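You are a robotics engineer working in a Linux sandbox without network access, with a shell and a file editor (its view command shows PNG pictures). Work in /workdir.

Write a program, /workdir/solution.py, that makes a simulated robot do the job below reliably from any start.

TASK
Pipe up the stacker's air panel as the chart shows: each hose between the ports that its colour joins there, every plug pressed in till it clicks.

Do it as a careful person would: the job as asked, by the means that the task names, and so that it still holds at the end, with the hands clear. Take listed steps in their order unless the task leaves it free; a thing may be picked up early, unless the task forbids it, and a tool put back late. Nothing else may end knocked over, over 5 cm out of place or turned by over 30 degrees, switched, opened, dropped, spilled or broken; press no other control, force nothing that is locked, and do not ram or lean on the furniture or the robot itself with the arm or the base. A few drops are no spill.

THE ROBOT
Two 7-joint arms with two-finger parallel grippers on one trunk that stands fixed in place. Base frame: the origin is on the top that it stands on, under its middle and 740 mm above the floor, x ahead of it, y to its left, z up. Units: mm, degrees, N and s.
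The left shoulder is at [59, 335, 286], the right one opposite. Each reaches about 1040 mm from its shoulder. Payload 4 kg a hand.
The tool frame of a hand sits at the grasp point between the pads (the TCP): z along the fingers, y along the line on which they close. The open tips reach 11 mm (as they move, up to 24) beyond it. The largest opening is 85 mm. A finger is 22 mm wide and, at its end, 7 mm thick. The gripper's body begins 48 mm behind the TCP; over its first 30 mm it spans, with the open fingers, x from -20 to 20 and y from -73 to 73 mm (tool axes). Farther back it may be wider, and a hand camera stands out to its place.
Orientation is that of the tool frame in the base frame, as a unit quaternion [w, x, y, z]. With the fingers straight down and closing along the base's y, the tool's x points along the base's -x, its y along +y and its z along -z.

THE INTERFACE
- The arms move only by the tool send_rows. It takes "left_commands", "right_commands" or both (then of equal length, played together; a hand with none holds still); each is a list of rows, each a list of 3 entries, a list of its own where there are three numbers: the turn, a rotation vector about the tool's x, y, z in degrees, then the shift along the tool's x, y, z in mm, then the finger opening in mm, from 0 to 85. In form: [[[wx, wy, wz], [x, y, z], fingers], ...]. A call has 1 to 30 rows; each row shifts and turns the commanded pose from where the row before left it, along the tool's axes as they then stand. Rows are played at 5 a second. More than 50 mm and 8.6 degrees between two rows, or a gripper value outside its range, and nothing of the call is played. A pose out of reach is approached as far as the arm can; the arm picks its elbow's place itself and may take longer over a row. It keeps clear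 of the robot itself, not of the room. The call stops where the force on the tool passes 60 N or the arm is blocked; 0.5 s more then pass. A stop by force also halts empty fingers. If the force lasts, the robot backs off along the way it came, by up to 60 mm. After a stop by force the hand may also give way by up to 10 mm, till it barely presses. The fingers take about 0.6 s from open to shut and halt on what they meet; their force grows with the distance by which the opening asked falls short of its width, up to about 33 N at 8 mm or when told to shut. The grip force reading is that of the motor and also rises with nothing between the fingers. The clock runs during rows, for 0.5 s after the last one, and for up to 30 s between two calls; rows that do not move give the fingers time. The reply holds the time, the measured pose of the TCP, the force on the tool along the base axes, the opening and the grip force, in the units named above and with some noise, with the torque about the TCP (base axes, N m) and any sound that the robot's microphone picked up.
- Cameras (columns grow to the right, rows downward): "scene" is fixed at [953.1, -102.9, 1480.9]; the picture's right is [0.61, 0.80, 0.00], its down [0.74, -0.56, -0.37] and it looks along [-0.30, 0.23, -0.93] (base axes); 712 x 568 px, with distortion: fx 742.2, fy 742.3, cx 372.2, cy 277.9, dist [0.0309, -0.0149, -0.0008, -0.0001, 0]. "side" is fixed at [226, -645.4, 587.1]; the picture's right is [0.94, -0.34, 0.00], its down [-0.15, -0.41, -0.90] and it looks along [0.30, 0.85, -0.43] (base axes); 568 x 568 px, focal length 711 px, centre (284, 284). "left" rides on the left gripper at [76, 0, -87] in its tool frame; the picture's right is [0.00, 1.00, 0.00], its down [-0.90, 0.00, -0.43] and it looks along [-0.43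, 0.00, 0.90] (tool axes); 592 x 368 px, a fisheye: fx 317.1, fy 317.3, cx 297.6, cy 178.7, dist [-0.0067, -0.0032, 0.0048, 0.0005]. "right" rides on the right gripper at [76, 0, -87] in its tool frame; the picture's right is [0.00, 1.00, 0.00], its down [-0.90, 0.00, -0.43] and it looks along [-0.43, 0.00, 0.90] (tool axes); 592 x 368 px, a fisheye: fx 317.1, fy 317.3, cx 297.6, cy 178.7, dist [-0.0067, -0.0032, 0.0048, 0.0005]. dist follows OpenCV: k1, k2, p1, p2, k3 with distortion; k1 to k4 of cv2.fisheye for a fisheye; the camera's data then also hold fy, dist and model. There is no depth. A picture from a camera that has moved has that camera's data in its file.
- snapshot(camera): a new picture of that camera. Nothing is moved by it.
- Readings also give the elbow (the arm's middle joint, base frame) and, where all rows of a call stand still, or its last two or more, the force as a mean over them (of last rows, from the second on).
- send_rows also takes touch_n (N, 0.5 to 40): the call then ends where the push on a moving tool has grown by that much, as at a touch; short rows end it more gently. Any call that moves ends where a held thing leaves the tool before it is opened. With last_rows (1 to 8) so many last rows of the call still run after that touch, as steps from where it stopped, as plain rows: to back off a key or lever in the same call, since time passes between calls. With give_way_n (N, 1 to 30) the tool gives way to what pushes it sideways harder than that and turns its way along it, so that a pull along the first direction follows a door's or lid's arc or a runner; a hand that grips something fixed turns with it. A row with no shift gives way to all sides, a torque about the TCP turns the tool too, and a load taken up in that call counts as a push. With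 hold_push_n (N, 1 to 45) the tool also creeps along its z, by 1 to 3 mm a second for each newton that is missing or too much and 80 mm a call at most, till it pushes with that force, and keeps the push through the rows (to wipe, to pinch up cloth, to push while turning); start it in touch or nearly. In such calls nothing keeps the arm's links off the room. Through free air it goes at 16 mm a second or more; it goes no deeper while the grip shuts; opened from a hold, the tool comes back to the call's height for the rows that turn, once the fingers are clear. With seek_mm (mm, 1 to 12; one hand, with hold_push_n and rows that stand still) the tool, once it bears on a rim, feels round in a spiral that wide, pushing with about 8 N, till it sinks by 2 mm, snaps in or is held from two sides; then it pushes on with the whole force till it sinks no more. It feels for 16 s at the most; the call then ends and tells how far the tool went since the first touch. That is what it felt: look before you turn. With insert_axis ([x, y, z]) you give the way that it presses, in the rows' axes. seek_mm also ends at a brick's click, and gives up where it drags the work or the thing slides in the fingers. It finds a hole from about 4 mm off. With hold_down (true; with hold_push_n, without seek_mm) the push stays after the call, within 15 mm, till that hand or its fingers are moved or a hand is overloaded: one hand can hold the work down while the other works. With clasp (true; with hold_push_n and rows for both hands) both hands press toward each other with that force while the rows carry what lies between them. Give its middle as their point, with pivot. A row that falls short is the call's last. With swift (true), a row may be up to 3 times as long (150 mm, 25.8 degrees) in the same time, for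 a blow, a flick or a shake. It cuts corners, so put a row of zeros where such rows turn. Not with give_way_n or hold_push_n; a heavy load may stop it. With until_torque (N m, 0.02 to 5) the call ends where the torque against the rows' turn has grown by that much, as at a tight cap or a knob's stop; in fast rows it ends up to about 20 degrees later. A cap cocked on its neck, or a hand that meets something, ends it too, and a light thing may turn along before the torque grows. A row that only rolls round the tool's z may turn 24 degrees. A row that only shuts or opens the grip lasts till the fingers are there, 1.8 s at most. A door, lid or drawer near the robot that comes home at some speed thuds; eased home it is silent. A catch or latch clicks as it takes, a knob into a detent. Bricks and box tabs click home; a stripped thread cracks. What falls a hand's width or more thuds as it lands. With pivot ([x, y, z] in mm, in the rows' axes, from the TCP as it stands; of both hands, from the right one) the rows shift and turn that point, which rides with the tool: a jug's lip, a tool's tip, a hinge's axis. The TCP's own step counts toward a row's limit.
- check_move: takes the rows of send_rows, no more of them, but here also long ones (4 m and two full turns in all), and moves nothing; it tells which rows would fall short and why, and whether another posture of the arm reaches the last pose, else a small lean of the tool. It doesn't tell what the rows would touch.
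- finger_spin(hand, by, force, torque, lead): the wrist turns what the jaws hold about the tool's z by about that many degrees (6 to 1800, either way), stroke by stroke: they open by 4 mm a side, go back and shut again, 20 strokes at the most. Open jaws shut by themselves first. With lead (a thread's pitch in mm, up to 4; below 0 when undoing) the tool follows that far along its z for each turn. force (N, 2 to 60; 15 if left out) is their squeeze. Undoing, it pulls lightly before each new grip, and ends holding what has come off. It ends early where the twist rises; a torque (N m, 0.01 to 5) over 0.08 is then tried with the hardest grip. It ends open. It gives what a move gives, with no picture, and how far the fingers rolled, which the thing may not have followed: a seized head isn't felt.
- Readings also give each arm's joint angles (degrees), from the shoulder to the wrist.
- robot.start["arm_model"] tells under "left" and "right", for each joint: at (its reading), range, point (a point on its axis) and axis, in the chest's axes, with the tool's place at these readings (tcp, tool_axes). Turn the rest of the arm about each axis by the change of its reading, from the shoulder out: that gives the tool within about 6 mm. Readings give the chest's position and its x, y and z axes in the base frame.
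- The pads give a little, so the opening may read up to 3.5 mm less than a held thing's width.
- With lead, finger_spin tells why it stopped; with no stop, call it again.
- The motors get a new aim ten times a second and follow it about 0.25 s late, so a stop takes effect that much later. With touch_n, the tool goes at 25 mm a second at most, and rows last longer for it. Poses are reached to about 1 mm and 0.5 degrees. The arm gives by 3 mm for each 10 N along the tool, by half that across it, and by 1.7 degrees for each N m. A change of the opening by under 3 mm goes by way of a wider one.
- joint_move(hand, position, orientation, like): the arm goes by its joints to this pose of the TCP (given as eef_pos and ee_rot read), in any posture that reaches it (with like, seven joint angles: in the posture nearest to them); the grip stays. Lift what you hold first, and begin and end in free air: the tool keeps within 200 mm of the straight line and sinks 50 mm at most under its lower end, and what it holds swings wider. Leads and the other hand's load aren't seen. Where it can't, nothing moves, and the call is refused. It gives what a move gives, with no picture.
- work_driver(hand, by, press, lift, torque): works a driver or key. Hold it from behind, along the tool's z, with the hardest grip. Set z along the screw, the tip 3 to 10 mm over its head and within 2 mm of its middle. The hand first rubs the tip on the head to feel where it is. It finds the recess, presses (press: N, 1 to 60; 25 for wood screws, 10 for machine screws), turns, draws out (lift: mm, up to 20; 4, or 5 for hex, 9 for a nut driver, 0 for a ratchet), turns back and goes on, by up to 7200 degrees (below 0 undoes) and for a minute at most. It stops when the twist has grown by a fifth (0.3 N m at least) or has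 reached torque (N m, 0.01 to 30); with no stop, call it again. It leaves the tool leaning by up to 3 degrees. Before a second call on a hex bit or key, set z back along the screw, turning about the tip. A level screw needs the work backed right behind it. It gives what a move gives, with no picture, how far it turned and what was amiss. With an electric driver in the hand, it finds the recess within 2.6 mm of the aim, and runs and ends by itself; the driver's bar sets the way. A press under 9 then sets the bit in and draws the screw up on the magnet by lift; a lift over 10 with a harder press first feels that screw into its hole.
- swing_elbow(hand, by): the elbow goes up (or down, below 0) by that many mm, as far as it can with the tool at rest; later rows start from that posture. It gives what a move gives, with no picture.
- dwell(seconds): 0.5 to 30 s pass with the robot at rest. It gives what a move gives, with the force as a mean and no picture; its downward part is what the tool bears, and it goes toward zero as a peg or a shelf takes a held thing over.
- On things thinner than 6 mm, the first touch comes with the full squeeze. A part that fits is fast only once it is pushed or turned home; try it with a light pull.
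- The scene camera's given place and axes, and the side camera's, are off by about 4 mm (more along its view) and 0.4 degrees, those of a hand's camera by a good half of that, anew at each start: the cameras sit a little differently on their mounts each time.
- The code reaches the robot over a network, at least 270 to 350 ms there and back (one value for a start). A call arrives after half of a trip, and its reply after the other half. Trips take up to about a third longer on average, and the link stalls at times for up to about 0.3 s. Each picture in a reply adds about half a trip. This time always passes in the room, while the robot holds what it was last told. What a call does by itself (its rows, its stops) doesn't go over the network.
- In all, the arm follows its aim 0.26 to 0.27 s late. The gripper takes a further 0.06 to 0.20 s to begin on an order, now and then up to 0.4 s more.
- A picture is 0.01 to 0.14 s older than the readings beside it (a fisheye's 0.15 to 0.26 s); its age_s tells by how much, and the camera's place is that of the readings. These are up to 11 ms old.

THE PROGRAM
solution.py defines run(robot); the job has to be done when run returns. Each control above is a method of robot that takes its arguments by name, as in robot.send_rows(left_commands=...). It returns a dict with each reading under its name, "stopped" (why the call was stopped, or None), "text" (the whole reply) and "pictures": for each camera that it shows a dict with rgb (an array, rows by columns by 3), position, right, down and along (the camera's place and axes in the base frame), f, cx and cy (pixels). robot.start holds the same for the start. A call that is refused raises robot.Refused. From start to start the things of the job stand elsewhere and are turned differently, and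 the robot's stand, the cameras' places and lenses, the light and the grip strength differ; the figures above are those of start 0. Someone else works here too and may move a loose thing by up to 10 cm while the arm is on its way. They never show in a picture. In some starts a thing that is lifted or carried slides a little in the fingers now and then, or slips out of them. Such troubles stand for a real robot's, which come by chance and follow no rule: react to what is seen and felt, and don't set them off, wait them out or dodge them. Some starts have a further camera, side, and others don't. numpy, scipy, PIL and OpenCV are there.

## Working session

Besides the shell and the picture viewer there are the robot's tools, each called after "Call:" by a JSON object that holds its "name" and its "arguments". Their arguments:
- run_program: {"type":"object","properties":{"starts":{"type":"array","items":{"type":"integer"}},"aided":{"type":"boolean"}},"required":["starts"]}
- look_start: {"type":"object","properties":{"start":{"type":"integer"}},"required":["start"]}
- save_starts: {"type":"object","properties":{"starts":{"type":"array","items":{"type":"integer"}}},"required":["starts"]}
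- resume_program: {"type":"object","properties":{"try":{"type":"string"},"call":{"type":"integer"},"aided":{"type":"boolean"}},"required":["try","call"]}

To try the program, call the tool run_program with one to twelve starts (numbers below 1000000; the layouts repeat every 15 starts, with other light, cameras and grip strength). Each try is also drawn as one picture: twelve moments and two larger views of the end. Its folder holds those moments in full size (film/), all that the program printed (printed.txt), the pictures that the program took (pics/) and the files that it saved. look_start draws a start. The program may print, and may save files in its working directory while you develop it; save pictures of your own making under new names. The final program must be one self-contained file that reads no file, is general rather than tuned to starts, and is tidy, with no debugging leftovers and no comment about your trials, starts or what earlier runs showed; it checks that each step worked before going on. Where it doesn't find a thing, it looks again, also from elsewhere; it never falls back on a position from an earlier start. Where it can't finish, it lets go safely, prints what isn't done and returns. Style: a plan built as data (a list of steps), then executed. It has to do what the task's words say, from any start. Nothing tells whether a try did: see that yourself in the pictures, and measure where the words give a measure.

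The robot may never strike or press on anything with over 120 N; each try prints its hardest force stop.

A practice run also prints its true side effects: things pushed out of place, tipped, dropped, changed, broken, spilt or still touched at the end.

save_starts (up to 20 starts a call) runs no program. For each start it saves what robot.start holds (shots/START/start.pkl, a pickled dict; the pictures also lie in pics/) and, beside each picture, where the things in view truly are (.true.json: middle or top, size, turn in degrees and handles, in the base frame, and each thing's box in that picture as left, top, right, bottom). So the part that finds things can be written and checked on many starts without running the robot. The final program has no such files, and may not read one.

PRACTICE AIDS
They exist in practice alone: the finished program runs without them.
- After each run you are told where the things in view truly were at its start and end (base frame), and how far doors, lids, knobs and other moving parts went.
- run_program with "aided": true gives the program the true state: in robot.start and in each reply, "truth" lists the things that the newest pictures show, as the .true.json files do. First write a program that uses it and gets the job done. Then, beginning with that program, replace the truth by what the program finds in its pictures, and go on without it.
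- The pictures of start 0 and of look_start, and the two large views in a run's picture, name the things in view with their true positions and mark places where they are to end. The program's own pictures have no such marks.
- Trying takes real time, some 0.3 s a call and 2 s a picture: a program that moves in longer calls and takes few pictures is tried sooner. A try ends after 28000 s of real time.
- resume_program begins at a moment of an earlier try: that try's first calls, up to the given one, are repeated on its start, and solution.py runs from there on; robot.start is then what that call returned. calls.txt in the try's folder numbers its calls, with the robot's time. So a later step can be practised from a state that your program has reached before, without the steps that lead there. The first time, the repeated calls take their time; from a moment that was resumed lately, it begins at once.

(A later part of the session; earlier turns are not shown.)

```bash
cd /workdir/runs; ls; ls 007_start0; cut -c1-230 007_start0/log.txt | sed -n '1,400p' | grep -v "^      miss" | awk 'NR>95' | head -150
```

```text
002_start0
003_start0
004_start0
005_start0
006_start0
006_start13
006_start6
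006_start9
007_start0
007_start6
007_start9
calls.txt
end.pkl
film.png
log.pkl
log.txt
printed.txt
solution.py
   #57 look left (look_at<look_at) cpu 0 true [([798.0, 456.0, 8.0], 141.0, 90), ([761.0, 486.0, 8.0], 141.0, 90)]
   refresh [800.4 457.9   8.9] ax[-65 -75   8] m0.97 s2 err[1.4 0.8 1. ] tilt 86/90 | [763.3 488.2   8.8] ax[-61 -79   8] m0.93 s2 err[1.4 1.  1. ] tilt 85/90
first_plug None
staging red left cost 10.4 tilt -15 plug [194.   -5.    8.8] x-from 7 -> [172.8  16.2   8. ] dir -105
   #58 t=177 cpu 6 real 7 l dq 2  p[760.5 484.4  95.6] q[  8  70  63  44 127 -77 -23] F[-0.3  0.3  0.2] w32.3   
   #59 look left (look<take) cpu 0 true [([798.0, 456.0, 8.0], 141.0, 90), ([761.0, 486.0, 8.0], 141.0, 90)]
   refresh [763.4 488.2   8.7] ax[-62 -78   9] m0.98 s2 err[1.4 1.  0.9] tilt 85/90 | [800.5 458.    9. ] ax[-65 -76   9] m0.98 s2 err[1.5 0.9 1.1] tilt 85/90
   #60 t=181 cpu 2 real 3 l rows 5  p[765.5 492.3  47.4] q[  6  74  61  44 125 -74 -22] F[ 0.5  0.2 -0.1] w32.3   
   #61 t=183 cpu 0 real 1 l rows 5 touch=6 p[769.  494.1  27.3] q[  6  76  61  44 125 -72 -21] F[0.  0.8 0.1] w32.3   
   #62 t=184 cpu 0 real 1 l rows 1  p[769.1 494.2  27.7] q[  6  76  61  44 125 -72 -21] F[-0.1  0.1  0. ] w15.7   
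   #63 look left (look<take) cpu 0 true [([798.0, 456.0, 8.0], 141.0, 90), ([762.0, 485.0, 8.0], 141.0, 90)]
      in-hand err (n,y,a) [-1.  -0.1  1.8] tilt believed 95 true 90
   #64 t=189 cpu 0 real 7 l rows 19  p[729.8 492.9  39.3] q[  4  81  72  26 125 -93 -99] F[0.1 0.1 0.3] w16.0   
   #65 t=191 cpu 0 real 3 l rows 3 touch=4 p[730.3 494.6  29.4] q[   3   82   72   25  125  -92 -100] F[ 0.2 -0.3  3.5] w16.0   
   #66 t=192 cpu 0 real 2 l rows 1  p[730.1 494.7  28.3] q[  3  82  72  25 125 -92 -99] F[-0.2 -0.4  0.5] w32.5   
   #67 t=194 cpu 0 real 2 l rows 6  p[738.3 479.5  90.3] q[   0   79   72   14  125 -101 -105] F[-0.4  0.8 -0.2] w32.5   
   #68 look left (look<let_go) cpu 0 true [([785.0, 501.0, 9.0], -153.0, 86), ([736.0, 481.0, 10.0], -153.0, 79)]
   #69 t=198 cpu 0 real 2 l dq 1  p[707.9 556.4 107.6] q[ -21   66   39   49  111  -87 -129] F[-0.2 -0.5 -0.8] w32.5   
   #70 look left (look_at<look_at) cpu 0 true [([785.0, 501.0, 9.0], -153.0, 86), ([736.0, 481.0, 10.0], -153.0, 79)]
   refresh [736.  483.6  11.5] ax[ 38 -89 -27] m0.96 s2 err[0.5 1.3 1.1] tilt 74/79 | [784.7 502.1   9.7] ax[ 44 -75  49] m0.87 s1 err[ 0.4 -0.   1.4] tilt 61/86
first_plug red left cost 4.7 tilt 45 plug [171.5  11.1  11.5] x-from -112 -> DOWN from -165 top 112
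   #71 t=206 cpu 4 real 5 l dq 1  p[720.5 519.9  93.1] q[-23  66  18  42 134 -82 -71] F[ 0.  -0.1  0.1] w32.5   
   #72 look left (look<take) cpu 0 true [([785.0, 501.0, 9.0], -153.0, 86), ([736.0, 481.0, 10.0], -153.0, 79)]
   refresh [735.8 483.7  11.4] ax[ 39 -89 -23] m0.96 s2 err[0.3 1.4 1. ] tilt 77/79 | [784.2 502.9  10.1] ax[ 42 -90  -8] m0.95 s2 err[-0.1  0.5  0.9] tilt 85/86
   #73 t=210 cpu 1 real 3 l rows 5  p[729.1 498.2  49.2] q[-23  69  16  44 131 -77 -69] F[0.  0.6 0.2] w32.5   
   #74 t=212 cpu 0 real 1 l rows 5 touch=6 p[732.9 490.2  30.5] q[-22  70  16  45 131 -75 -68] F[-0.5 -0.9 -0.6] w32.5   
   #75 t=213 cpu 0 real 2 l rows 1  p[732.8 490.5  30.9] q[-22  70  16  46 131 -75 -68] F[ 0.1 -0.  -0. ] w16.0   
   #76 look left (look<take) cpu 0 true [([785.0, 501.0, 9.0], -153.0, 86), ([737.0, 482.0, 10.0], -153.0, 79)]
      in-hand err (n,y,a) [-0.9 -0.3  0.8] tilt believed 77 true 79
   #77 t=216 cpu 0 real 5 l rows 7  p[734.1 489.6 132.3] q[-21  64  18  39 135 -85 -76] F[ 0.3  0.1 -0.3] w16.0   
   #78 t=221 cpu 0 real 11 l dq 0  p[574.8 512.6 383.4] q[ 52  50 107  94 138 -56  -9] F[-0.5  0.2  0.1] w16.0   
   #79 t=226 cpu 0 real 9 l rows 19  p[574.9 513.4 106. ] q[ 44  62  71 116 101 -18  10] F[ 0.3 -0.7 -0.5] w16.0   
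   #80 look left (look<press_in) cpu 0 true [([665.0, 532.0, 24.0], 171.0, 6), ([584.0, 529.0, 92.0], 161.0, 3)]
      in-hand err (n,y,a) [-0.8 -0.1  0.8] tilt believed 0 true 3
   #81 t=228 cpu 0 real 2 l rows 2  p[575.5 512.4  98.6] q[ 43  63  70 116  99 -17  11] F[-0.1  0.1 -0.6] w16.0   
   #82 t=230 cpu 0 real 4 l rows 7 touch=4 p[574.1 513.4  91.1] q[ 42  63  68 116  97 -15  13] F[ 0.3 -0.6 -2. ] w16.0   stopped in row 5 (left hand): the force on the tool changed by as much as was asked; the commanded pose now l
   #83 t=247 cpu 0 real 38 l rows 3 hold_=20 seek_=5 p[571.6 512.1  85.5] q[ 42  63  68 120  75 -17  38] F[-0.4 -0.4  7.4] w16.0  [[-2.3, -1.1, -3.4]] 
      text: ["left joints allow a turn about the tool's z of: [150.0, -360.0]", 'the left tool went since the first touch: [-2.3, -1.1, -3.4]']
   #84 t=255 cpu 0 real 18 l rows 3 hold_=28 seek_=5 p[572.3 511.8  80.5] q[ 44  67  70 120  68 -18  41] F[-0.3 -0.4  8.8] w15.6 snap [[0.4, -0.1, -4.8]] stopped in row 3 (left hand): it sank and bears again, or is held from two s
      text: ["left joints allow a turn about the tool's z of: [160.0, -360.0]", 'the left tool went since the first touch: [0.4, -0.1, -4.8]', 'heard: snap', 'stopped in row 3 (left hand): it sank and bears again, or is held from 
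   #85 t=256 cpu 0 real 2 l rows 1  p[572.2 511.8  79.6] q[ 44  68  70 120  67 -18  41] F[ 0.1 -0.2  0.2] w31.5   
   #86 t=258 cpu 0 real 2 l rows 6  p[545.9 471.9 124.1] q[ 48  51  61 124  80  -1  35] F[ 0.   0.7 -0.3] w31.5   
   #87 look left (look<let_go) cpu 0 true [([663.0, 528.0, 24.0], 166.0, 9), ([583.0, 527.0, 69.0], 158.0, 0)]
   refresh [671.  534.   22.6] ax[-30  -6 -95] m0.93 s1 err[ 7.6  5.9 -2.8] tilt 18/9
   #88 t=264 cpu 2 real 3 l dq 0  p[545.6 472.6 234.2] q[ 32  23  33 118  63  31  67] F[ 0.   0.7 -0.4] w31.5   
   #89 t=269 cpu 0 real 5 l dq 2  p[674.5 463.2 123.6] q[ -2  60 -15  55  49  83  -1] F[-0.1  0.6  0.8] w31.5   
   #90 look left (look_at<look_at) cpu 0 true [([663.0, 528.0, 24.0], 166.0, 9), ([583.0, 527.0, 69.0], 158.0, 0)]
   refresh [663.9 528.   26.5] ax[ -4  15 -99] m0.77 s2 err[0.8 0.2 1. ] tilt 9/9
second_plug red left cost 5.7 tilt 45 plug [151.9  93.4  26.5] x-from 60 -> C from 45 top 115
   #91 t=279 cpu 4 real 8 l dq 3  p[978.  598.6 234.4] q[-18  64   1  48  88  -5  64] F[-0.6  0.2 -0.1] w31.5   
   #92 t=284 cpu 0 real 5 l dq 0  p[649.2 580.9  95.7] q[-33  68  17  40 133 -92 124] F[ 0.7  0.2 -0.4] w31.5   
   #93 look left (look<take) cpu 0 true [([663.0, 528.0, 24.0], 166.0, 9), ([583.0, 527.0, 69.0], 158.0, 0)]
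   refresh [664.1 527.3  26.8] ax[ -5  18 -98] m0.89 s2 err[ 1.  -0.4  1.3] tilt 11/9
   #94 t=288 cpu 2 real 2 l rows 5  p[657.6 552.7  57.1] q[-30  69  17  46 133 -86 125] F[-0.1 -0.4 -0.9] w31.5   
   #95 t=290 cpu 0 real 2 l rows 5 touch=6 p[661.5 539.1  41.3] q[-28  69  17  48 132 -83 126] F[0.7 0.  0.5] w31.5   
   #96 t=292 cpu 0 real 1 l rows 1  p[661.5 539.2  41. ] q[-28  69  17  49 132 -83 126] F[-0.2  0.1  0.4] w16.1   
   #97 look left (look<take) cpu 0 true [([664.0, 529.0, 24.0], 164.0, 9), ([583.0, 527.0, 69.0], 158.0, 0)]
      in-hand err (n,y,a) [ 1.1 -0.2  1.6] tilt believed 11 true 9
   #98 t=303 cpu 0 real 19 l rows 29 touch=7 p[653.8 400.8  96.9] q[-21  65  12  53 131 -91 132] F[-0.5 -0.3  0.3] w16.1   
   #99 look left (look<press_in) cpu 0 true [([654.0, 387.0, 82.0], 148.0, 2), ([583.0, 527.0, 69.0], 158.0, 0)]
      in-hand err (n,y,a) [0.7 0.1 1.7] tilt believed 0 true 2
   #100 t=305 cpu 0 real 3 l rows 2  p[654.2 400.9  87.1] q[-21  66  12  52 131 -91 131] F[0.8 0.7 0.1] w16.1   
   #101 t=307 cpu 0 real 3 l rows 7 touch=4 p[653.8 400.9  80.9] q[-21  67  12  53 131 -90 132] F[ 0.9  0.7 -3.4] w16.1   stopped in row 5 (left hand): the force on the tool changed by as much as was asked; the commanded pose now 
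   #102 t=324 cpu 0 real 42 l rows 3 hold_=20 seek_=5 p[654.7 400.   76.9] q[-21  69  13  48 132 -94 132] F[-1.1  1.9  7.5] w16.1  [[0.9, -1.1, -2.6]] 
      text: ["left joints allow a turn about the tool's z of: [50.0, -310.0]", 'the left tool went since the first touch: [0.9, -1.1, -2.6]']
   #103 t=331 cpu 0 real 16 l rows 3 hold_=28 seek_=5 p[654.2 402.4  72.8] q[-23  72  11  44 130 -96 134] F[1.4 5.2 8. ] w16.1 snap [[-0.5, 2.3, -4.1]] stopped in row 3 (left hand): it sank and bears again, or is held from two sid
      text: ["left joints allow a turn about the tool's z of: [40.0, -310.0]", 'the left tool went since the first touch: [-0.5, 2.3, -4.1]', 'heard: snap', 'stopped in row 3 (left hand): it sank and bears again, or is held from t
   #104 t=333 cpu 0 real 2 l rows 1  p[654.2 402.4  72.8] q[-24  72  11  44 130 -96 134] F[-0.  -0.   0.1] w31.7   
   #105 t=335 cpu 0 real 2 l rows 6  p[656.7 451.9 114.1] q[ -28   74   11   31  130 -106  129] F[ 0.5  0.7 -0.2] w31.7   
   #106 look left (look<let_go) cpu 0 true [([653.0, 387.0, 59.0], 144.0, 3), ([583.0, 527.0, 69.0], 157.0, 0)]
   #107 look scene (seat_second<fit) cpu 0 true [([653.0, 387.0, 59.0], 144.0, 3), ([583.0, 527.0, 69.0], 157.0, 0)]
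== fit green
      route cost 33.2 direct time 4.8 stops 2
      route cost 34.9 direct time 4.4 stops 1
      route cost 33.1 direct time 4.4 stops 2
      route cost 35.3 direct time 4.4 stops 2
      route cost 37.9 direct time 4.9 stops 1
   #108 t=343 cpu 5 real 6 l dq 1  p[782.9 390.3 199.9] q[-23  71   8  23 122 -94 126] F[0.4 0.8 0.4] w31.7   
   #109 t=345 cpu 0 real 2 l dq 3  p[641.4 116.2 448.2] q[   3   48   11   22  127 -111  124] F[0.3 0.6 0.4] w31.7   
   #110 t=350 cpu 0 real 4 l dq 3  p[364.3 144.3  79.7] q[ 61  46  46 102 152 -67 135] F[0.3 0.  0.2] w31.7   
   #111 look left (look_at<look_at) cpu 0 true [([396.0, 157.0, 8.0], 145.0, 90), ([335.0, 192.0, 9.0], 152.0, 87)]
   refresh [393.9 154.    5.8] ax[ 41  79 -47] m1.00 s1 err[-1.5 -1.8 -2.9] tilt 62/90 | [336.2 189.4  12.3] ax[55 83  5] m0.94 s2 err[ 2.  -1.3  3.3] tilt 87/87
first_plug green left cost 8.8 tilt 45 plug [-319.2   86.1   12.3] x-from -168 -> A from -150 top 112
   #112 t=357 cpu 5 real 5 l dq 3  p[364.3 144.6 129.4] q[ 61  40  46 100 158 -72 131] F[-1.1  0.6 -0.5] w31.7   
   #113 t=360 cpu 0 real 3 l dq 2  p[442.1 -69.   83.4] q[ 54  40  21 101 133 -35 141] F[0.3 0.  0.6] w31.7   
   #114 t=363 cpu 0 real 3 l dq 1  p[ 496.9 -166.8  139.1] q[ 47  38  -3 102 108   2 150] F[ 0.7 -0.8  0.4] w31.7   
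   #115 t=368 cpu 0 real 4 l dq 1  p[362.   17.2 206.2] q[ 30  35 -55 104  58  78 169] F[ 0.1 -0.4  0.1] w31.7   
   #116 t=370 cpu 0 real 2 l dq 2  p[300.6 136.   75.7] q[ 34  70 -65 114  66 106 164] F[ 0.1 -0.5 -0.1] w31.7   
   #117 look left (look<take) cpu 0 true [([396.0, 157.0, 8.0], 145.0, 90), ([335.0, 192.0, 9.0], 152.0, 87)]
   refresh [335.1 190.5   9.4] ax[41 79 45] m0.99 s1 err[ 0.7 -0.3  1.1] tilt 63/87 | [395.1 155.    9.7] ax[56 82 12] m0.94 s2 err[-0.1 -0.8  1.9] tilt 83/90
!! fit the green hose: the green plug isn't where it was
   #118 t=373 cpu 1 real 2 l rows 1  p[300.8 136.1  76. ] q[ 34  70 -65 114  66 106 164] F[ 0.2 -0.2 -0.2] w31.7   
   #119 t=375 cpu 0 real 2 l rows 6  p[273.7  95.7 119.9] q[ 41  64 -65 107  59 108 168] F[ 0.  -0.5 -0.7] w31.7   
   #120 look left (look<let_go) cpu 0 true [([396.0, 157.0, 8.0], 145.0, 90), ([335.0, 192.0, 9.0], 152.0, 87)]
== fit green
   #121 t=380 cpu 0 real 4 l dq 0  p[450.4 206.1  91.8] q[-13  64 -39  71  10  91 109] F[-0.1 -0.5 -0.3] w31.7   
   #122 look left (look_at<look_at) cpu 0 true [([396.0, 157.0, 8.0], 145.0, 90), ([335.0, 192.0, 9.0], 152.0, 87)]
   refresh [335.1 190.5  10.1] ax[ 45  88 -17] m0.96 s2 err[ 0.8 -0.2  0.8] tilt 80/87 | [395.3 155.4   9.6] ax[ 58  80 -13] m0.91 s2 err[ 0.2 -0.4  1.4] tilt 83/90
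first_plug green left cost 8.4 tilt 45 plug [-319.2   87.6   10.1] x-from 18 -> A from -150 top 110
   #123 t=389 cpu 4 real 7 l dq 2  p[ 486.9 -172.5  105. ] q[ 22  49 -21  96 -68  18  69] F[ 0.9 -0.3  0.7] w31.7   
   #124 t=392 cpu 0 real 2 l dq 2  p[477.1 -60.6  67.7] q[  38   41  -14  109 -101  -19   45] F[-0.2 -0.2  0.1] w31.7   
   #125 t=395 cpu 0 real 2 l dq 2  p[324.3 171.2 104.6] q[  55   33   -6  121 -140  -56   24] F[ 0.6  1.  -0.9] w31.7   
   #126 look left (look<take) cpu 0 true [([396.0, 157.0, 8.0], 145.0, 90), ([335.0, 192.0, 9.0], 152.0, 87)]
   refresh [334.9 190.1  10.2] ax[46 89 -7] m0.98 s2 err[ 0.6 -0.5  1.1] tilt 86/87 | [395.3 155.2   9.4] ax[58 81 -8] m0.91 s2 err[ 0.2 -0.5  1.2] tilt 85/90
   #127 t=399 cpu 2 real 4 l rows 5  p[329.2 179.4  49.9] q[  60   44   -3  121 -134  -52   14] F[-0.3  0.1 -0.1] w31.7   
   #128 t=401 cpu 0 real 3 l rows 5 touch=6 p[329.9 180.5  29.1] q[  60   48   -2  120 -133  -50   12] F[-0.3  0.4  3.3] w31.7   
   #129 t=402 cpu 0 real 4 l rows 1  p[329.9 180.2  28.2] q[  60   48   -2  120 -132  -50   12] F[ 0.1 -0.4  1.6] w16.0   
   #130 look left (look<take) cpu 0 true [([396.0, 157.0, 8.0], 145.0, 90), ([336.0, 192.0, 8.0], 152.0, 87)]
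      in-hand err (n,y,a) [-2.   0.1  0.8] tilt believed 86 true 87
   #131 t=405 cpu 0 real 6 l rows 7  p[331.  182.6 129.1] q[  53   29   -7  121 -140  -58   28] F[0.5 0.4 0.1] w16.0   
   #132 t=415 cpu 0 real 22 l dq 0  p[586.1 305.8 373.3] q[  37   31   19   70 -144  -86 -100] F[ 0.  -0.8  0.5] w16.0   
   #133 t=420 cpu 0 real 10 l rows 19  p[585.9 304.6  97.7] q[  37   50   17   90 -142  -56 -126] F[ 0.1 -0.5  0.1] w16.0   
   #134 look left (look<press_in) cpu 0 true [([526.0, 364.0, 42.0], -21.0, 4), ([591.0, 322.0, 83.0], -18.0, 2)]
      in-hand err (n,y,a) [-0.9 -0.4  0.8] tilt believed 0 true 2
   #135 t=422 cpu 0 real 3 l rows 2  p[587.2 306.   88.9] q[  37   52   17   90 -142  -55 -126] F[ 0.2 -0.2  0.1] w16.0   
   #136 t=423 cpu 0 real 3 l rows 7 touch=4 p[586.6 306.7  85.2] q[  37   52   18   90 -142  -55 -127] F[ 0.8  0.7 -0.4] w16.0   stopped in row 4 (left hand): the force on the tool changed by as much as was asked; the commanded po
   #137 t=427 cpu 0 real 9 l rows 3 hold_=20 seek_=5 p[585.9 303.7  71.7] q[  39   56   19   88 -142  -58 -130] F[-2.1 -0.5  8.6] w16.0 snap [[-0.1, -2.3, -9.9]] stopped in row 3 (left hand): it sank and bears again, or is held fr
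      text: ["left joints allow a turn about the tool's z of: [320.0, -70.0]", 'the left tool went since the first touch: [-0.1, -2.3, -9.9]', 'heard: snap', 'stopped in row 3 (left hand): it sank and bears again, or is held from 
   #138 t=428 cpu 0 real 2 l rows 1  p[585.8 303.7  71.6] q[  39   56   19   88 -142  -58 -130] F[-0.1 -0.1 -0.1] w31.7   
   #139 t=430 cpu 0 real 2 l rows 6  p[574.7 256.3 114.5] q[  42   53   17   84 -144  -66 -128] F[0.5 0.2 0.8] w31.7   
   #140 look left (look<let_go) cpu 0 true [([529.0, 362.0, 43.0], -20.0, 5), ([590.0, 323.0, 59.0], -17.0, 1)]
   refresh [530.5 356.8  47.6] ax[  5 -17 -98] m0.96 s1 err[ 1.5 -5.4  3.1] tilt 10/5
   #141 t=436 cpu 2 real 4 l dq 1  p[474.9 287.5 132.9] q[  58   35   26  129 -108  -36  -96] F[ 0.2  0.2 -0.5] w31.7   
   #142 look left (look_at<look_at) cpu 0 true [([529.0, 362.0, 43.0], -20.0, 5), ([590.0, 323.0, 59.0], -17.0, 1)]
   refresh [530.  361.9  45.7] ax[   2    7 -100] m0.93 s2 err[ 1.  -0.   1.2] tilt 4/5
second_plug green left cost 3.7 tilt 55 plug [-60.3  70.8  45.7] x-from 180 -> OUT from -150 top 115
   #143 t=442 cpu 2 real 4 l dq 1  p[490.2 319.6 114.3] q[  42   32   21  127 -110  -28 -135] F[ 0.1  0.3 -0.2] w31.7   
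   #144 look left (look<take) cpu 0 true [([529.0, 362.0, 43.0], -20.0, 5), ([590.0, 323.0, 59.0], -17.0, 1)]
   refresh [530.1 361.9  45.5] ax[   3    7 -100] m0.98 s2 err[1.2 0.  1. ] tilt 4/5
   #145 t=446 cpu 2 real 3 l rows 5  p[511.  342.1  76.1] q[  41   39   26  127  -92  -20 -152] F[-0.9 -0.6 -0.5] w31.7   
   #146 t=448 cpu 0 real 2 l rows 5 touch=6 p[520.5 352.2  59.1] q[  38   43   26  127  -83  -19 -161] F[-1.   0.1  0.2] w31.7   
   #147 t=449 cpu 0 real 2 l rows 1  p[520.8 351.8  59.4] q[  38   42   26  127  -83  -19 -160] F[-0.1 -0.   0.4] w16.2   
   #148 look left (look<take) cpu 0 true [([530.0, 361.0, 43.0], -18.0, 3), ([590.0, 323.0, 59.0], -17.0, 1)]
      in-hand err (n,y,a) [ 0.9 -0.3  1. ] tilt believed 4 true 3
   #149 t=457 cpu 0 real 13 l rows 21 touch=7 p[466.7 401.8 110.6] q[  29   33   18  120 -134  -37 -128] F[-0.5 -0.6 -0.7] w15.6   
   #150 look left (look<press_in) cpu 0 true [([470.0, 414.0, 93.0], 12.0, 2), ([590.0, 323.0, 59.0], -17.0, 1)]
      in-hand err (n,y,a) [ 0.2 -0.1  1.4] tilt believed 0 true 2
   #151 t=459 cpu 0 real 2 l rows 2  p[467.7 401.5 101. ] q[  28   34   18  120 -134  -35 -128] F[ 0.6 -0.6 -0.2] w15.6   
   #152 t=460 cpu 0 real 2 l rows 7 touch=4 p[467.1 403.   94.1] q[  29   36   19  120 -133  -34 -130] F[ 0.   0.2 -2.8] w15.6   stopped in row 5 (left hand): the force on the tool changed by as much as was asked; the commanded po
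   #153 t=478 cpu 0 real 25 l rows 3 hold_=20 seek_=5 p[467.8 401.3  89.5] q[  28   37   17  118 -136  -37 -128] F[-0.8  1.3  7.3] w15.6  [[0.6, -1.4, -3.0]] 
      text: ["left joints allow a turn about the tool's z of: [330.0, -80.0]", 'the left tool went since the first touch: [0.6, -1.4, -3.0]']
   #154 t=486 cpu 0 real 12 l rows 3 hold_=28 seek_=5 p[466.5 400.   86. ] q[  32   39   21  119 -133  -36 -136] F[-1.7  0.6  8.5] w15.6 snap [[-1.2, -1.2, -3.3]] stopped in row 3 (left hand): it sank and bears again, or is held f
      text: ["left joints allow a turn about the tool's z of: [330.0, -80.0]", 'the left tool went since the first touch: [-1.2, -1.2, -3.3]', 'heard: snap', 'stopped in row 3 (left hand): it sank and bears again, or is held from 
   #155 t=487 cpu 0 real 2 l rows 1  p[466.5 399.9  86. ] q[  32   39   21  119 -133  -36 -136] F[ 0.   0.1 -0.2] w31.5   
   #156 t=490 cpu 0 real 1 l rows 6  p[458.  360.8 136.9] q[  36   32   17  116 -139  -47 -132] F[0.8 0.3 0. ] w31.5   
   #157 look left (look<let_go) cpu 0 true [([470.0, 413.0, 69.0], 15.0, 3), ([590.0, 323.0, 59.0], -17.0, 1)]
   #158 look scene (seat_second<fit) cpu 0 true [([470.0, 413.0, 69.0], 15.0, 3), ([590.0, 323.0, 59.0], -17.0, 1)]
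== fit yellow
   #159 t=493 cpu 0 real 2 l dq 0  p[303.5 267.1  86.3] q[  40   29    0  130 -150  -44 -156] F[-0.6  0.2  0.1] w31.5   
   #160 look left (look_at<look_at) cpu 0 true [([329.0, 275.0, 8.0], 165.0, 90), ([278.0, 288.0, 8.0], 164.0, 90)]
```

```bash
cd /workdir/runs; f() { grep -v "^      miss\|text:\|route cost" $1/log.txt | sed -E 's/cpu [0-9]+ (real [0-9]+ )?//; s/ +/ /g; s/\.0([,\)\]])/\1/g' | cut -c1-190; }; f 007_start0 | awk '/== fit yellow/{p=1} p' | head -75; cat 007_start0/printed.txt | cut -c1-200
```

```text
== fit yellow
 #159 t=493 l dq 0 p[303.5 267.1 86.3] q[ 40 29 0 130 -150 -44 -156] F[-0.6 0.2 0.1] w31.5 
 #160 look left (look_at<look_at) true [([329.0, 275.0, 8.0], 165.0, 90), ([278.0, 288.0, 8.0], 164.0, 90)]
 refresh [278.6 287.7 8. ] ax[28 96 0] m0.89 s1 err[1. 1.1 0. ] tilt 90/90 | [329.3 274.8 8. ] ax[25 97 0] m0.86 s1 err[0.7 1.2 0. ] tilt 90/90
first_plug yellow left cost 11.1 tilt 45 plug [-263.6 151.2 8. ] x-from -45 -> IN from -135 top 108
 #161 t=507 l dq 3 p[314. 216.4 75.1] q[ 29 53 -43 118 -125 -81 -9] F[-0.5 0. -0.1] w31.5 
 #162 look left (look<take) true [([329.0, 275.0, 8.0], 165.0, 90), ([278.0, 288.0, 8.0], 164.0, 90)]
 refresh [329.2 274.4 7. ] ax[19 70 68] m0.94 s2 err[0.5 0.5 0.1] tilt 47/90 | [278.6 286.7 8. ] ax[27 96 0] m0.87 s2 err[1. 0.1 0. ] tilt 90/90
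!! fit the yellow hose: the yellow plug isn't where it was
 #163 t=510 l rows 1 p[314. 216.5 75.1] q[ 29 53 -43 118 -125 -81 -9] F[0. 0.1 0. ] w31.5 
 #164 t=512 l rows 6 p[302.2 172. 120.6] q[ 32 50 -47 112 -131 -89 -5] F[-0.2 -0.1 -0.1] w31.5 
 #165 look left (look<let_go) true [([329.0, 275.0, 8.0], 165.0, 90), ([278.0, 288.0, 8.0], 164.0, 90)]
== fit yellow
 #166 t=517 l dq 2 p[328.5 257.7 79. ] q[ -31 62 -72 112 -137 -75 47] F[0.1 0. 0.2] w31.5 
 #167 look left (look_at<look_at) true [([329.0, 275.0, 8.0], 165.0, 90), ([278.0, 288.0, 8.0], 164.0, 90)]
 refresh [329.3 273.8 9.3] ax[ 23 96 -18] m0.91 s2 err[0.6 0.2 1. ] tilt 80/90 | [278.9 286. 9.5] ax[ 19 96 -18] m0.90 s2 err[ 1.1 -0.5 1.2] tilt 79/90
first_plug yellow left cost 11.0 tilt 45 plug [-264.4 150.5 9.3] x-from 31 -> IN from -135 top 109
 #168 t=526 l dq 1 p[317.9 227.7 86. ] q[ 8 62 -72 124 -116 -94 -16] F[-0.3 0.2 -0.1] w31.5 
 #169 look left (look<take) true [([329.0, 275.0, 8.0], 165.0, 90), ([278.0, 288.0, 8.0], 164.0, 90)]
 refresh [329. 273.5 8. ] ax[24 97 0] m0.99 s2 err[ 0.4 -0.1 0. ] tilt 90/90 | [278.8 285.9 9.4] ax[ 19 97 -18] m0.91 s2 err[ 1.1 -0.7 1.1] tilt 80/90
 #170 t=530 l rows 5 p[323.9 252.1 44.4] q[ 15 70 -61 122 -112 -97 -22] F[-0.7 0.5 -0.4] w31.5 
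 #171 t=532 l rows 5 touch=6 p[326.4 262.8 25.2] q[ 14 72 -59 124 -109 -95 -23] F[-0.2 -0.1 0.7] w31.5 
 #172 t=534 l rows 1 p[326.3 262.7 25.1] q[ 14 72 -59 124 -109 -95 -23] F[-0.1 0.1 -0.1] w16.1 
 #173 look left (look<take) true [([330.0, 275.0, 8.0], 165.0, 90), ([278.0, 288.0, 8.0], 164.0, 90)]
 in-hand err (n,y,a) [-0. 0.6 0.2] tilt believed 90 true 90
 #174 t=537 l rows 7 p[326.9 266. 128.3] q[ -1 56 -78 126 -120 -96 -10] F[-0.5 0.2 -0.2] w16.1 
!! fit the yellow hose: joint_move was refused: it found no way there; nothing moved
 #176 t=539 l rows 1 p[326.8 265.9 127.9] q[ -1 56 -77 126 -120 -96 -10] F[-0.3 -0.3 0.1] w32.4 thud 
 #177 t=541 l rows 6 p[318. 231. 181.9] q[ 2 50 -82 119 -127 -100 -6] F[-0.5 -0.6 0.2] w32.4 
 #178 look left (look<let_go) true [([326.0, 273.0, 8.0], 169.0, 90), ([277.0, 286.0, 8.0], 170.0, 90)]
== fit yellow
 #179 t=546 l dq 1 p[339.6 261.8 77.1] q[ -32 67 -69 103 -142 -80 58] F[ 0.7 -0.5 -0.7] w32.4 
 #180 look left (look_at<look_at) true [([326.0, 273.0, 8.0], 169.0, 90), ([277.0, 286.0, 8.0], 170.0, 90)]
 refresh [326. 270.5 8. ] ax[21 98 0] m0.94 s2 err[ 0.3 -1. 0. ] tilt 90/90 | [277.4 283.2 8. ] ax[16 99 0] m0.85 s2 err[ 0.7 -1.3 0. ] tilt 90/90
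first_plug yellow left cost 9.9 tilt 45 plug [-269. 150.6 8. ] x-from -45 -> IN from -135 top 108
 #181 t=556 l dq 5 p[320.1 242.7 98.3] q[ 14 62 -65 120 -120 -99 -18] F[ 0.1 0.4 -0.6] w32.4 
 #182 look left (look<take) true [([326.0, 273.0, 8.0], 169.0, 90), ([277.0, 286.0, 8.0], 170.0, 90)]
 refresh [326.2 270.6 8. ] ax[19 98 0] m0.98 s2 err[ 0.4 -0.9 0. ] tilt 90/90
 #183 t=560 l rows 5 p[322.6 255.3 45.9] q[ 14 69 -60 121 -114 -95 -22] F[ 0.4 0.3 -0.1] w32.4 
 #184 t=562 l rows 5 touch=6 p[324.3 259.4 25.6] q[ 14 71 -58 122 -111 -94 -23] F[ 0.6 -0.5 -0.2] w32.4 
 #185 t=563 l rows 1 p[324.4 259.5 25.4] q[ 14 71 -58 122 -111 -94 -23] F[ 0.2 -0.2 0. ] w15.7 
 #186 look left (look<take) true [([327.0, 273.0, 8.0], 168.0, 90), ([277.0, 286.0, 8.0], 170.0, 90)]
 in-hand err (n,y,a) [-0. -0.1 1. ] tilt believed 90 true 90
 #187 t=566 l rows 7 p[323.4 260.4 125.8] q[ 10 58 -68 122 -122 -100 -15] F[ 0. 0.7 -1. ] w15.7 
!! fit the yellow hose: joint_move was refused: it found no way there; nothing moved
 #189 t=568 l rows 1 p[323.8 260.5 125.7] q[ 10 58 -68 122 -122 -100 -15] F[ 0.4 -0.2 -0. ] w32.5 thud 
 #190 t=570 l rows 6 p[314.6 216. 171.9] q[ 17 50 -65 114 -130 -100 -8] F[-0.1 0.1 0. ] w32.5 
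 #191 look left (look<let_go) true [([326.0, 274.0, 8.0], 175.0, 90), ([276.0, 284.0, 8.0], 175.0, 90)]
== fit blue
 #192 t=573 l dq 1 p[477.3 87.8 79.9] q[ -10 68 -68 80 -139 -76 22] F[-0.5 -0.3 -0.8] w32.5 
 #193 look left (look_at<look_at) true [([466.0, 78.0, 8.0], 126.0, 90), ([438.0, 117.0, 8.0], 126.0, 90)]
 refresh [437. 116.3 8.4] ax[ 31 12 -94] m0.96 s1 err[-0.5 -0.6 -1. ] tilt 19/90 | [463.8 75.2 6.2] ax[77 63 14] m0.95 s1 err[-1. -1.9 -1.6] tilt 82/90
 #194 t=581 l dq 3 p[433.3 48.3 119.8] q[ 26 49 -45 91 -126 -78 -78] F[ 0.9 0.1 -0.3] w32.5 
 #195 look left (look_at<look_at) true [([466.0, 78.0, 8.0], 126.0, 90), ([438.0, 117.0, 8.0], 126.0, 90)]
 refresh [464.9 77.7 9.7] ax[ 82 56 -10] m0.91 s2 err[0.2 0.5 1.6] tilt 84/90 | [437.1 116.3 9.7] ax[ 81 58 -11] m0.88 s2 err[0.3 0.2 1.5] tilt 83/90
first_plug blue left cost 5.4 tilt 45 plug [-307.3 -84. 9.7] x-from -11 -> AIR from -150 top 110
 #196 t=592 l dq 2 p[420.3 47.6 81.7] q[ 35 53 -45 107 -104 -79 25] F[-0.2 -0.6 -0.8] w32.5 
 #197 look left (look<take) true [([466.0, 78.0, 8.0], 126.0, 90), ([438.0, 117.0, 8.0], 126.0, 90)]
 refresh [464.9 77.4 9.2] ax[ 82 54 -18] m0.93 s2 err[0.1 0.2 0.9] tilt 80/90 | [436.9 116.1 9.6] ax[81 59 3] m0.91 s2 err[ 0.1 -0.1 1.6] tilt 88/90
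 #198 t=596 l rows 5 p[447.5 65.3 45.2] q[ 29 55 -43 108 -99 -71 26] F[-1.2 0.3 -0.6] w32.5 
 #199 t=598 l rows 5 touch=6 p[458.3 73. 29.1] q[ 28 57 -42 109 -97 -70 26] F[ 0.1 0.4 -0.1] w32.5 
 #200 t=599 l rows 1 p[458.4 73.2 29. ] q[ 28 57 -42 108 -97 -70 27] F[ 0.2 -0.3 -0.2] w16.2 
 #201 look left (look<take) true [([466.0, 79.0, 8.0], 126.0, 90), ([438.0, 117.0, 8.0], 126.0, 90)]
 in-hand err (n,y,a) [-0.9 -0.6 0.5] tilt believed 80 true 90
 #202 t=602 l rows 7 p[455.8 72.3 129.9] q[ 29 46 -46 107 -106 -77 34] F[ 0.4 -0.1 -0.2] w16.2 
 #203 t=609 l dq 2 p[329.8 171.8 212.7] q[ 36 28 -19 101 -154 -84 -73] F[ 0.1 0. -0.1] w16.2 
 #204 t=613 l dq 1 p[497.6 216. 306.7] q[ 52 31 19 84 -148 -85 -117] F[ 0.3 0.4 -0.4] w16.2 
 #205 t=616 l rows 14 p[498.2 216.9 110.7] q[ 51 47 18 96 -148 -62 -134] F[-0.4 0.5 0.4] w16.2 
 #206 look left (look<press_in) true [([503.0, 235.0, 98.0], -14.0, 11), ([583.0, 270.0, 32.0], 2.0, 6)]
 in-hand err (n,y,a) [-0.6 0.1 0.1] tilt believed 0 true 11
 #207 t=618 l rows 2 p[497. 217.6 101.9] q[ 51 48 18 96 -147 -61 -134] F[ 0.3 0.7 -0.7] w16.2 
 #208 t=620 l rows 7 touch=4 p[497.9 217. 97.7] q[ 51 49 17 96 -147 -61 -134] F[-0.1 1. 0.5] w16.2 stopped in row 4 (left hand): the force on the tool changed by as much as was asked; the co
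 #209 t=626 l rows 3 hold_=20 seek_=5 p[496.6 214.3 84.4] q[ 53 52 18 94 -147 -62 -137] F[-1.5 2.1 7.5] w16.2 snap [[-1.4, -2.6, -13.3]] stopped in row 3 (left hand): it sank and bears again
 #210 t=627 l rows 1 p[496.6 213.6 84.1] q[ 53 52 18 94 -147 -62 -137] F[-0.1 0.4 0.2] w31.7 
 #211 t=629 l rows 6 p[484.1 167.1 127.6] q[ 56 49 16 88 -150 -72 -135] F[ 0.4 -0.1 -0.4] w31.7 
#17 fit the black hose: the black plug isn't where it was
#39 fit the black hose: the black plug isn't where it was
#47 fit the black hose: the black plug isn't where it was
#52 fit the red hose: the red hose is out of reach
#117 fit the green hose: the green plug isn't where it was
#162 fit the yellow hose: the yellow plug isn't where it was
#175 fit the yellow hose: joint_move was refused: it found no way there; nothing moved
#188 fit the yellow hose: joint_move was refused: it found no way there; nothing moved
#229 Not done: fit the black hose; fit the yellow hose
real 1033 s, cpu 139 s
```

```bash
cd /workdir/runs; head -c 1500 007_start0/calls.txt; echo; grep -n -i "refus" 007_start*/calls.txt | cut -c1-330 | head -30
```

```text
1 0.4 s snapshot
2 4.9 s joint_move
3 5.3 s snapshot
4 7.7 s joint_move
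5 8.1 s snapshot
6 11.7 s joint_move
7 12.1 s snapshot
8 16.0 s joint_move
9 19.1 s joint_move
10 19.5 s snapshot
11 20.4 s snapshot
12 37.2 s joint_move
13 37.6 s snapshot
14 46.0 s send_rows
15 49.3 s joint_move
16 58.4 s joint_move
17 58.8 s snapshot
18 62.6 s send_rows
19 64.7 s send_rows
20 65.0 s snapshot
21 68.4 s joint_move
22 68.8 s snapshot
23 79.8 s joint_move
24 84.3 s joint_move
25 84.6 s snapshot
26 88.5 s send_rows
27 90.5 s send_rows
28 91.8 s send_rows
29 92.1 s snapshot
30 99.5 s send_rows
31 100.7 s send_rows
32 102.4 s send_rows
33 103.7 s send_rows
34 105.7 s send_rows
35 106.2 s snapshot
36 110.9 s joint_move
37 111.3 s snapshot
38 121.4 s joint_move
39 121.7 s snapshot
40 125.4 s send_rows
41 127.2 s send_rows
42 127.5 s snapshot
43 131.0 s joint_move
44 131.3 s snapshot
45 140.4 s joint_move
46 142.5 s joint_move
47 142.9 s snapshot
48 145.5 s send_rows
49 147.6 s send_rows
50 147.9 s snapshot
51 150.9 s joint_move
52 151.3 s snapshot
53 158.9 s send_rows
54 161.0 s send_rows
55 161.3 s snapshot
56 165.4 s joint_move
57 165.8 s snapshot
58 176.7 s joint_move
59 177.1 s snapshot
60 180.9 s send_rows
61 182.8 s send_rows
62 184.1 s send_rows
63 184.4 s snapshot
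64 189.4 s send_rows
65 190.9 s send_rows
66 192.1 s send_rows
67 194.3 s send_rows
68 194.7 s snapshot
69 197.6 s joint_move
70 198.0 s snapshot
71 206.2 s joint_move
72 206.5 s snapshot
73 209.8 s send_rows
74 211.7 s send_r
```

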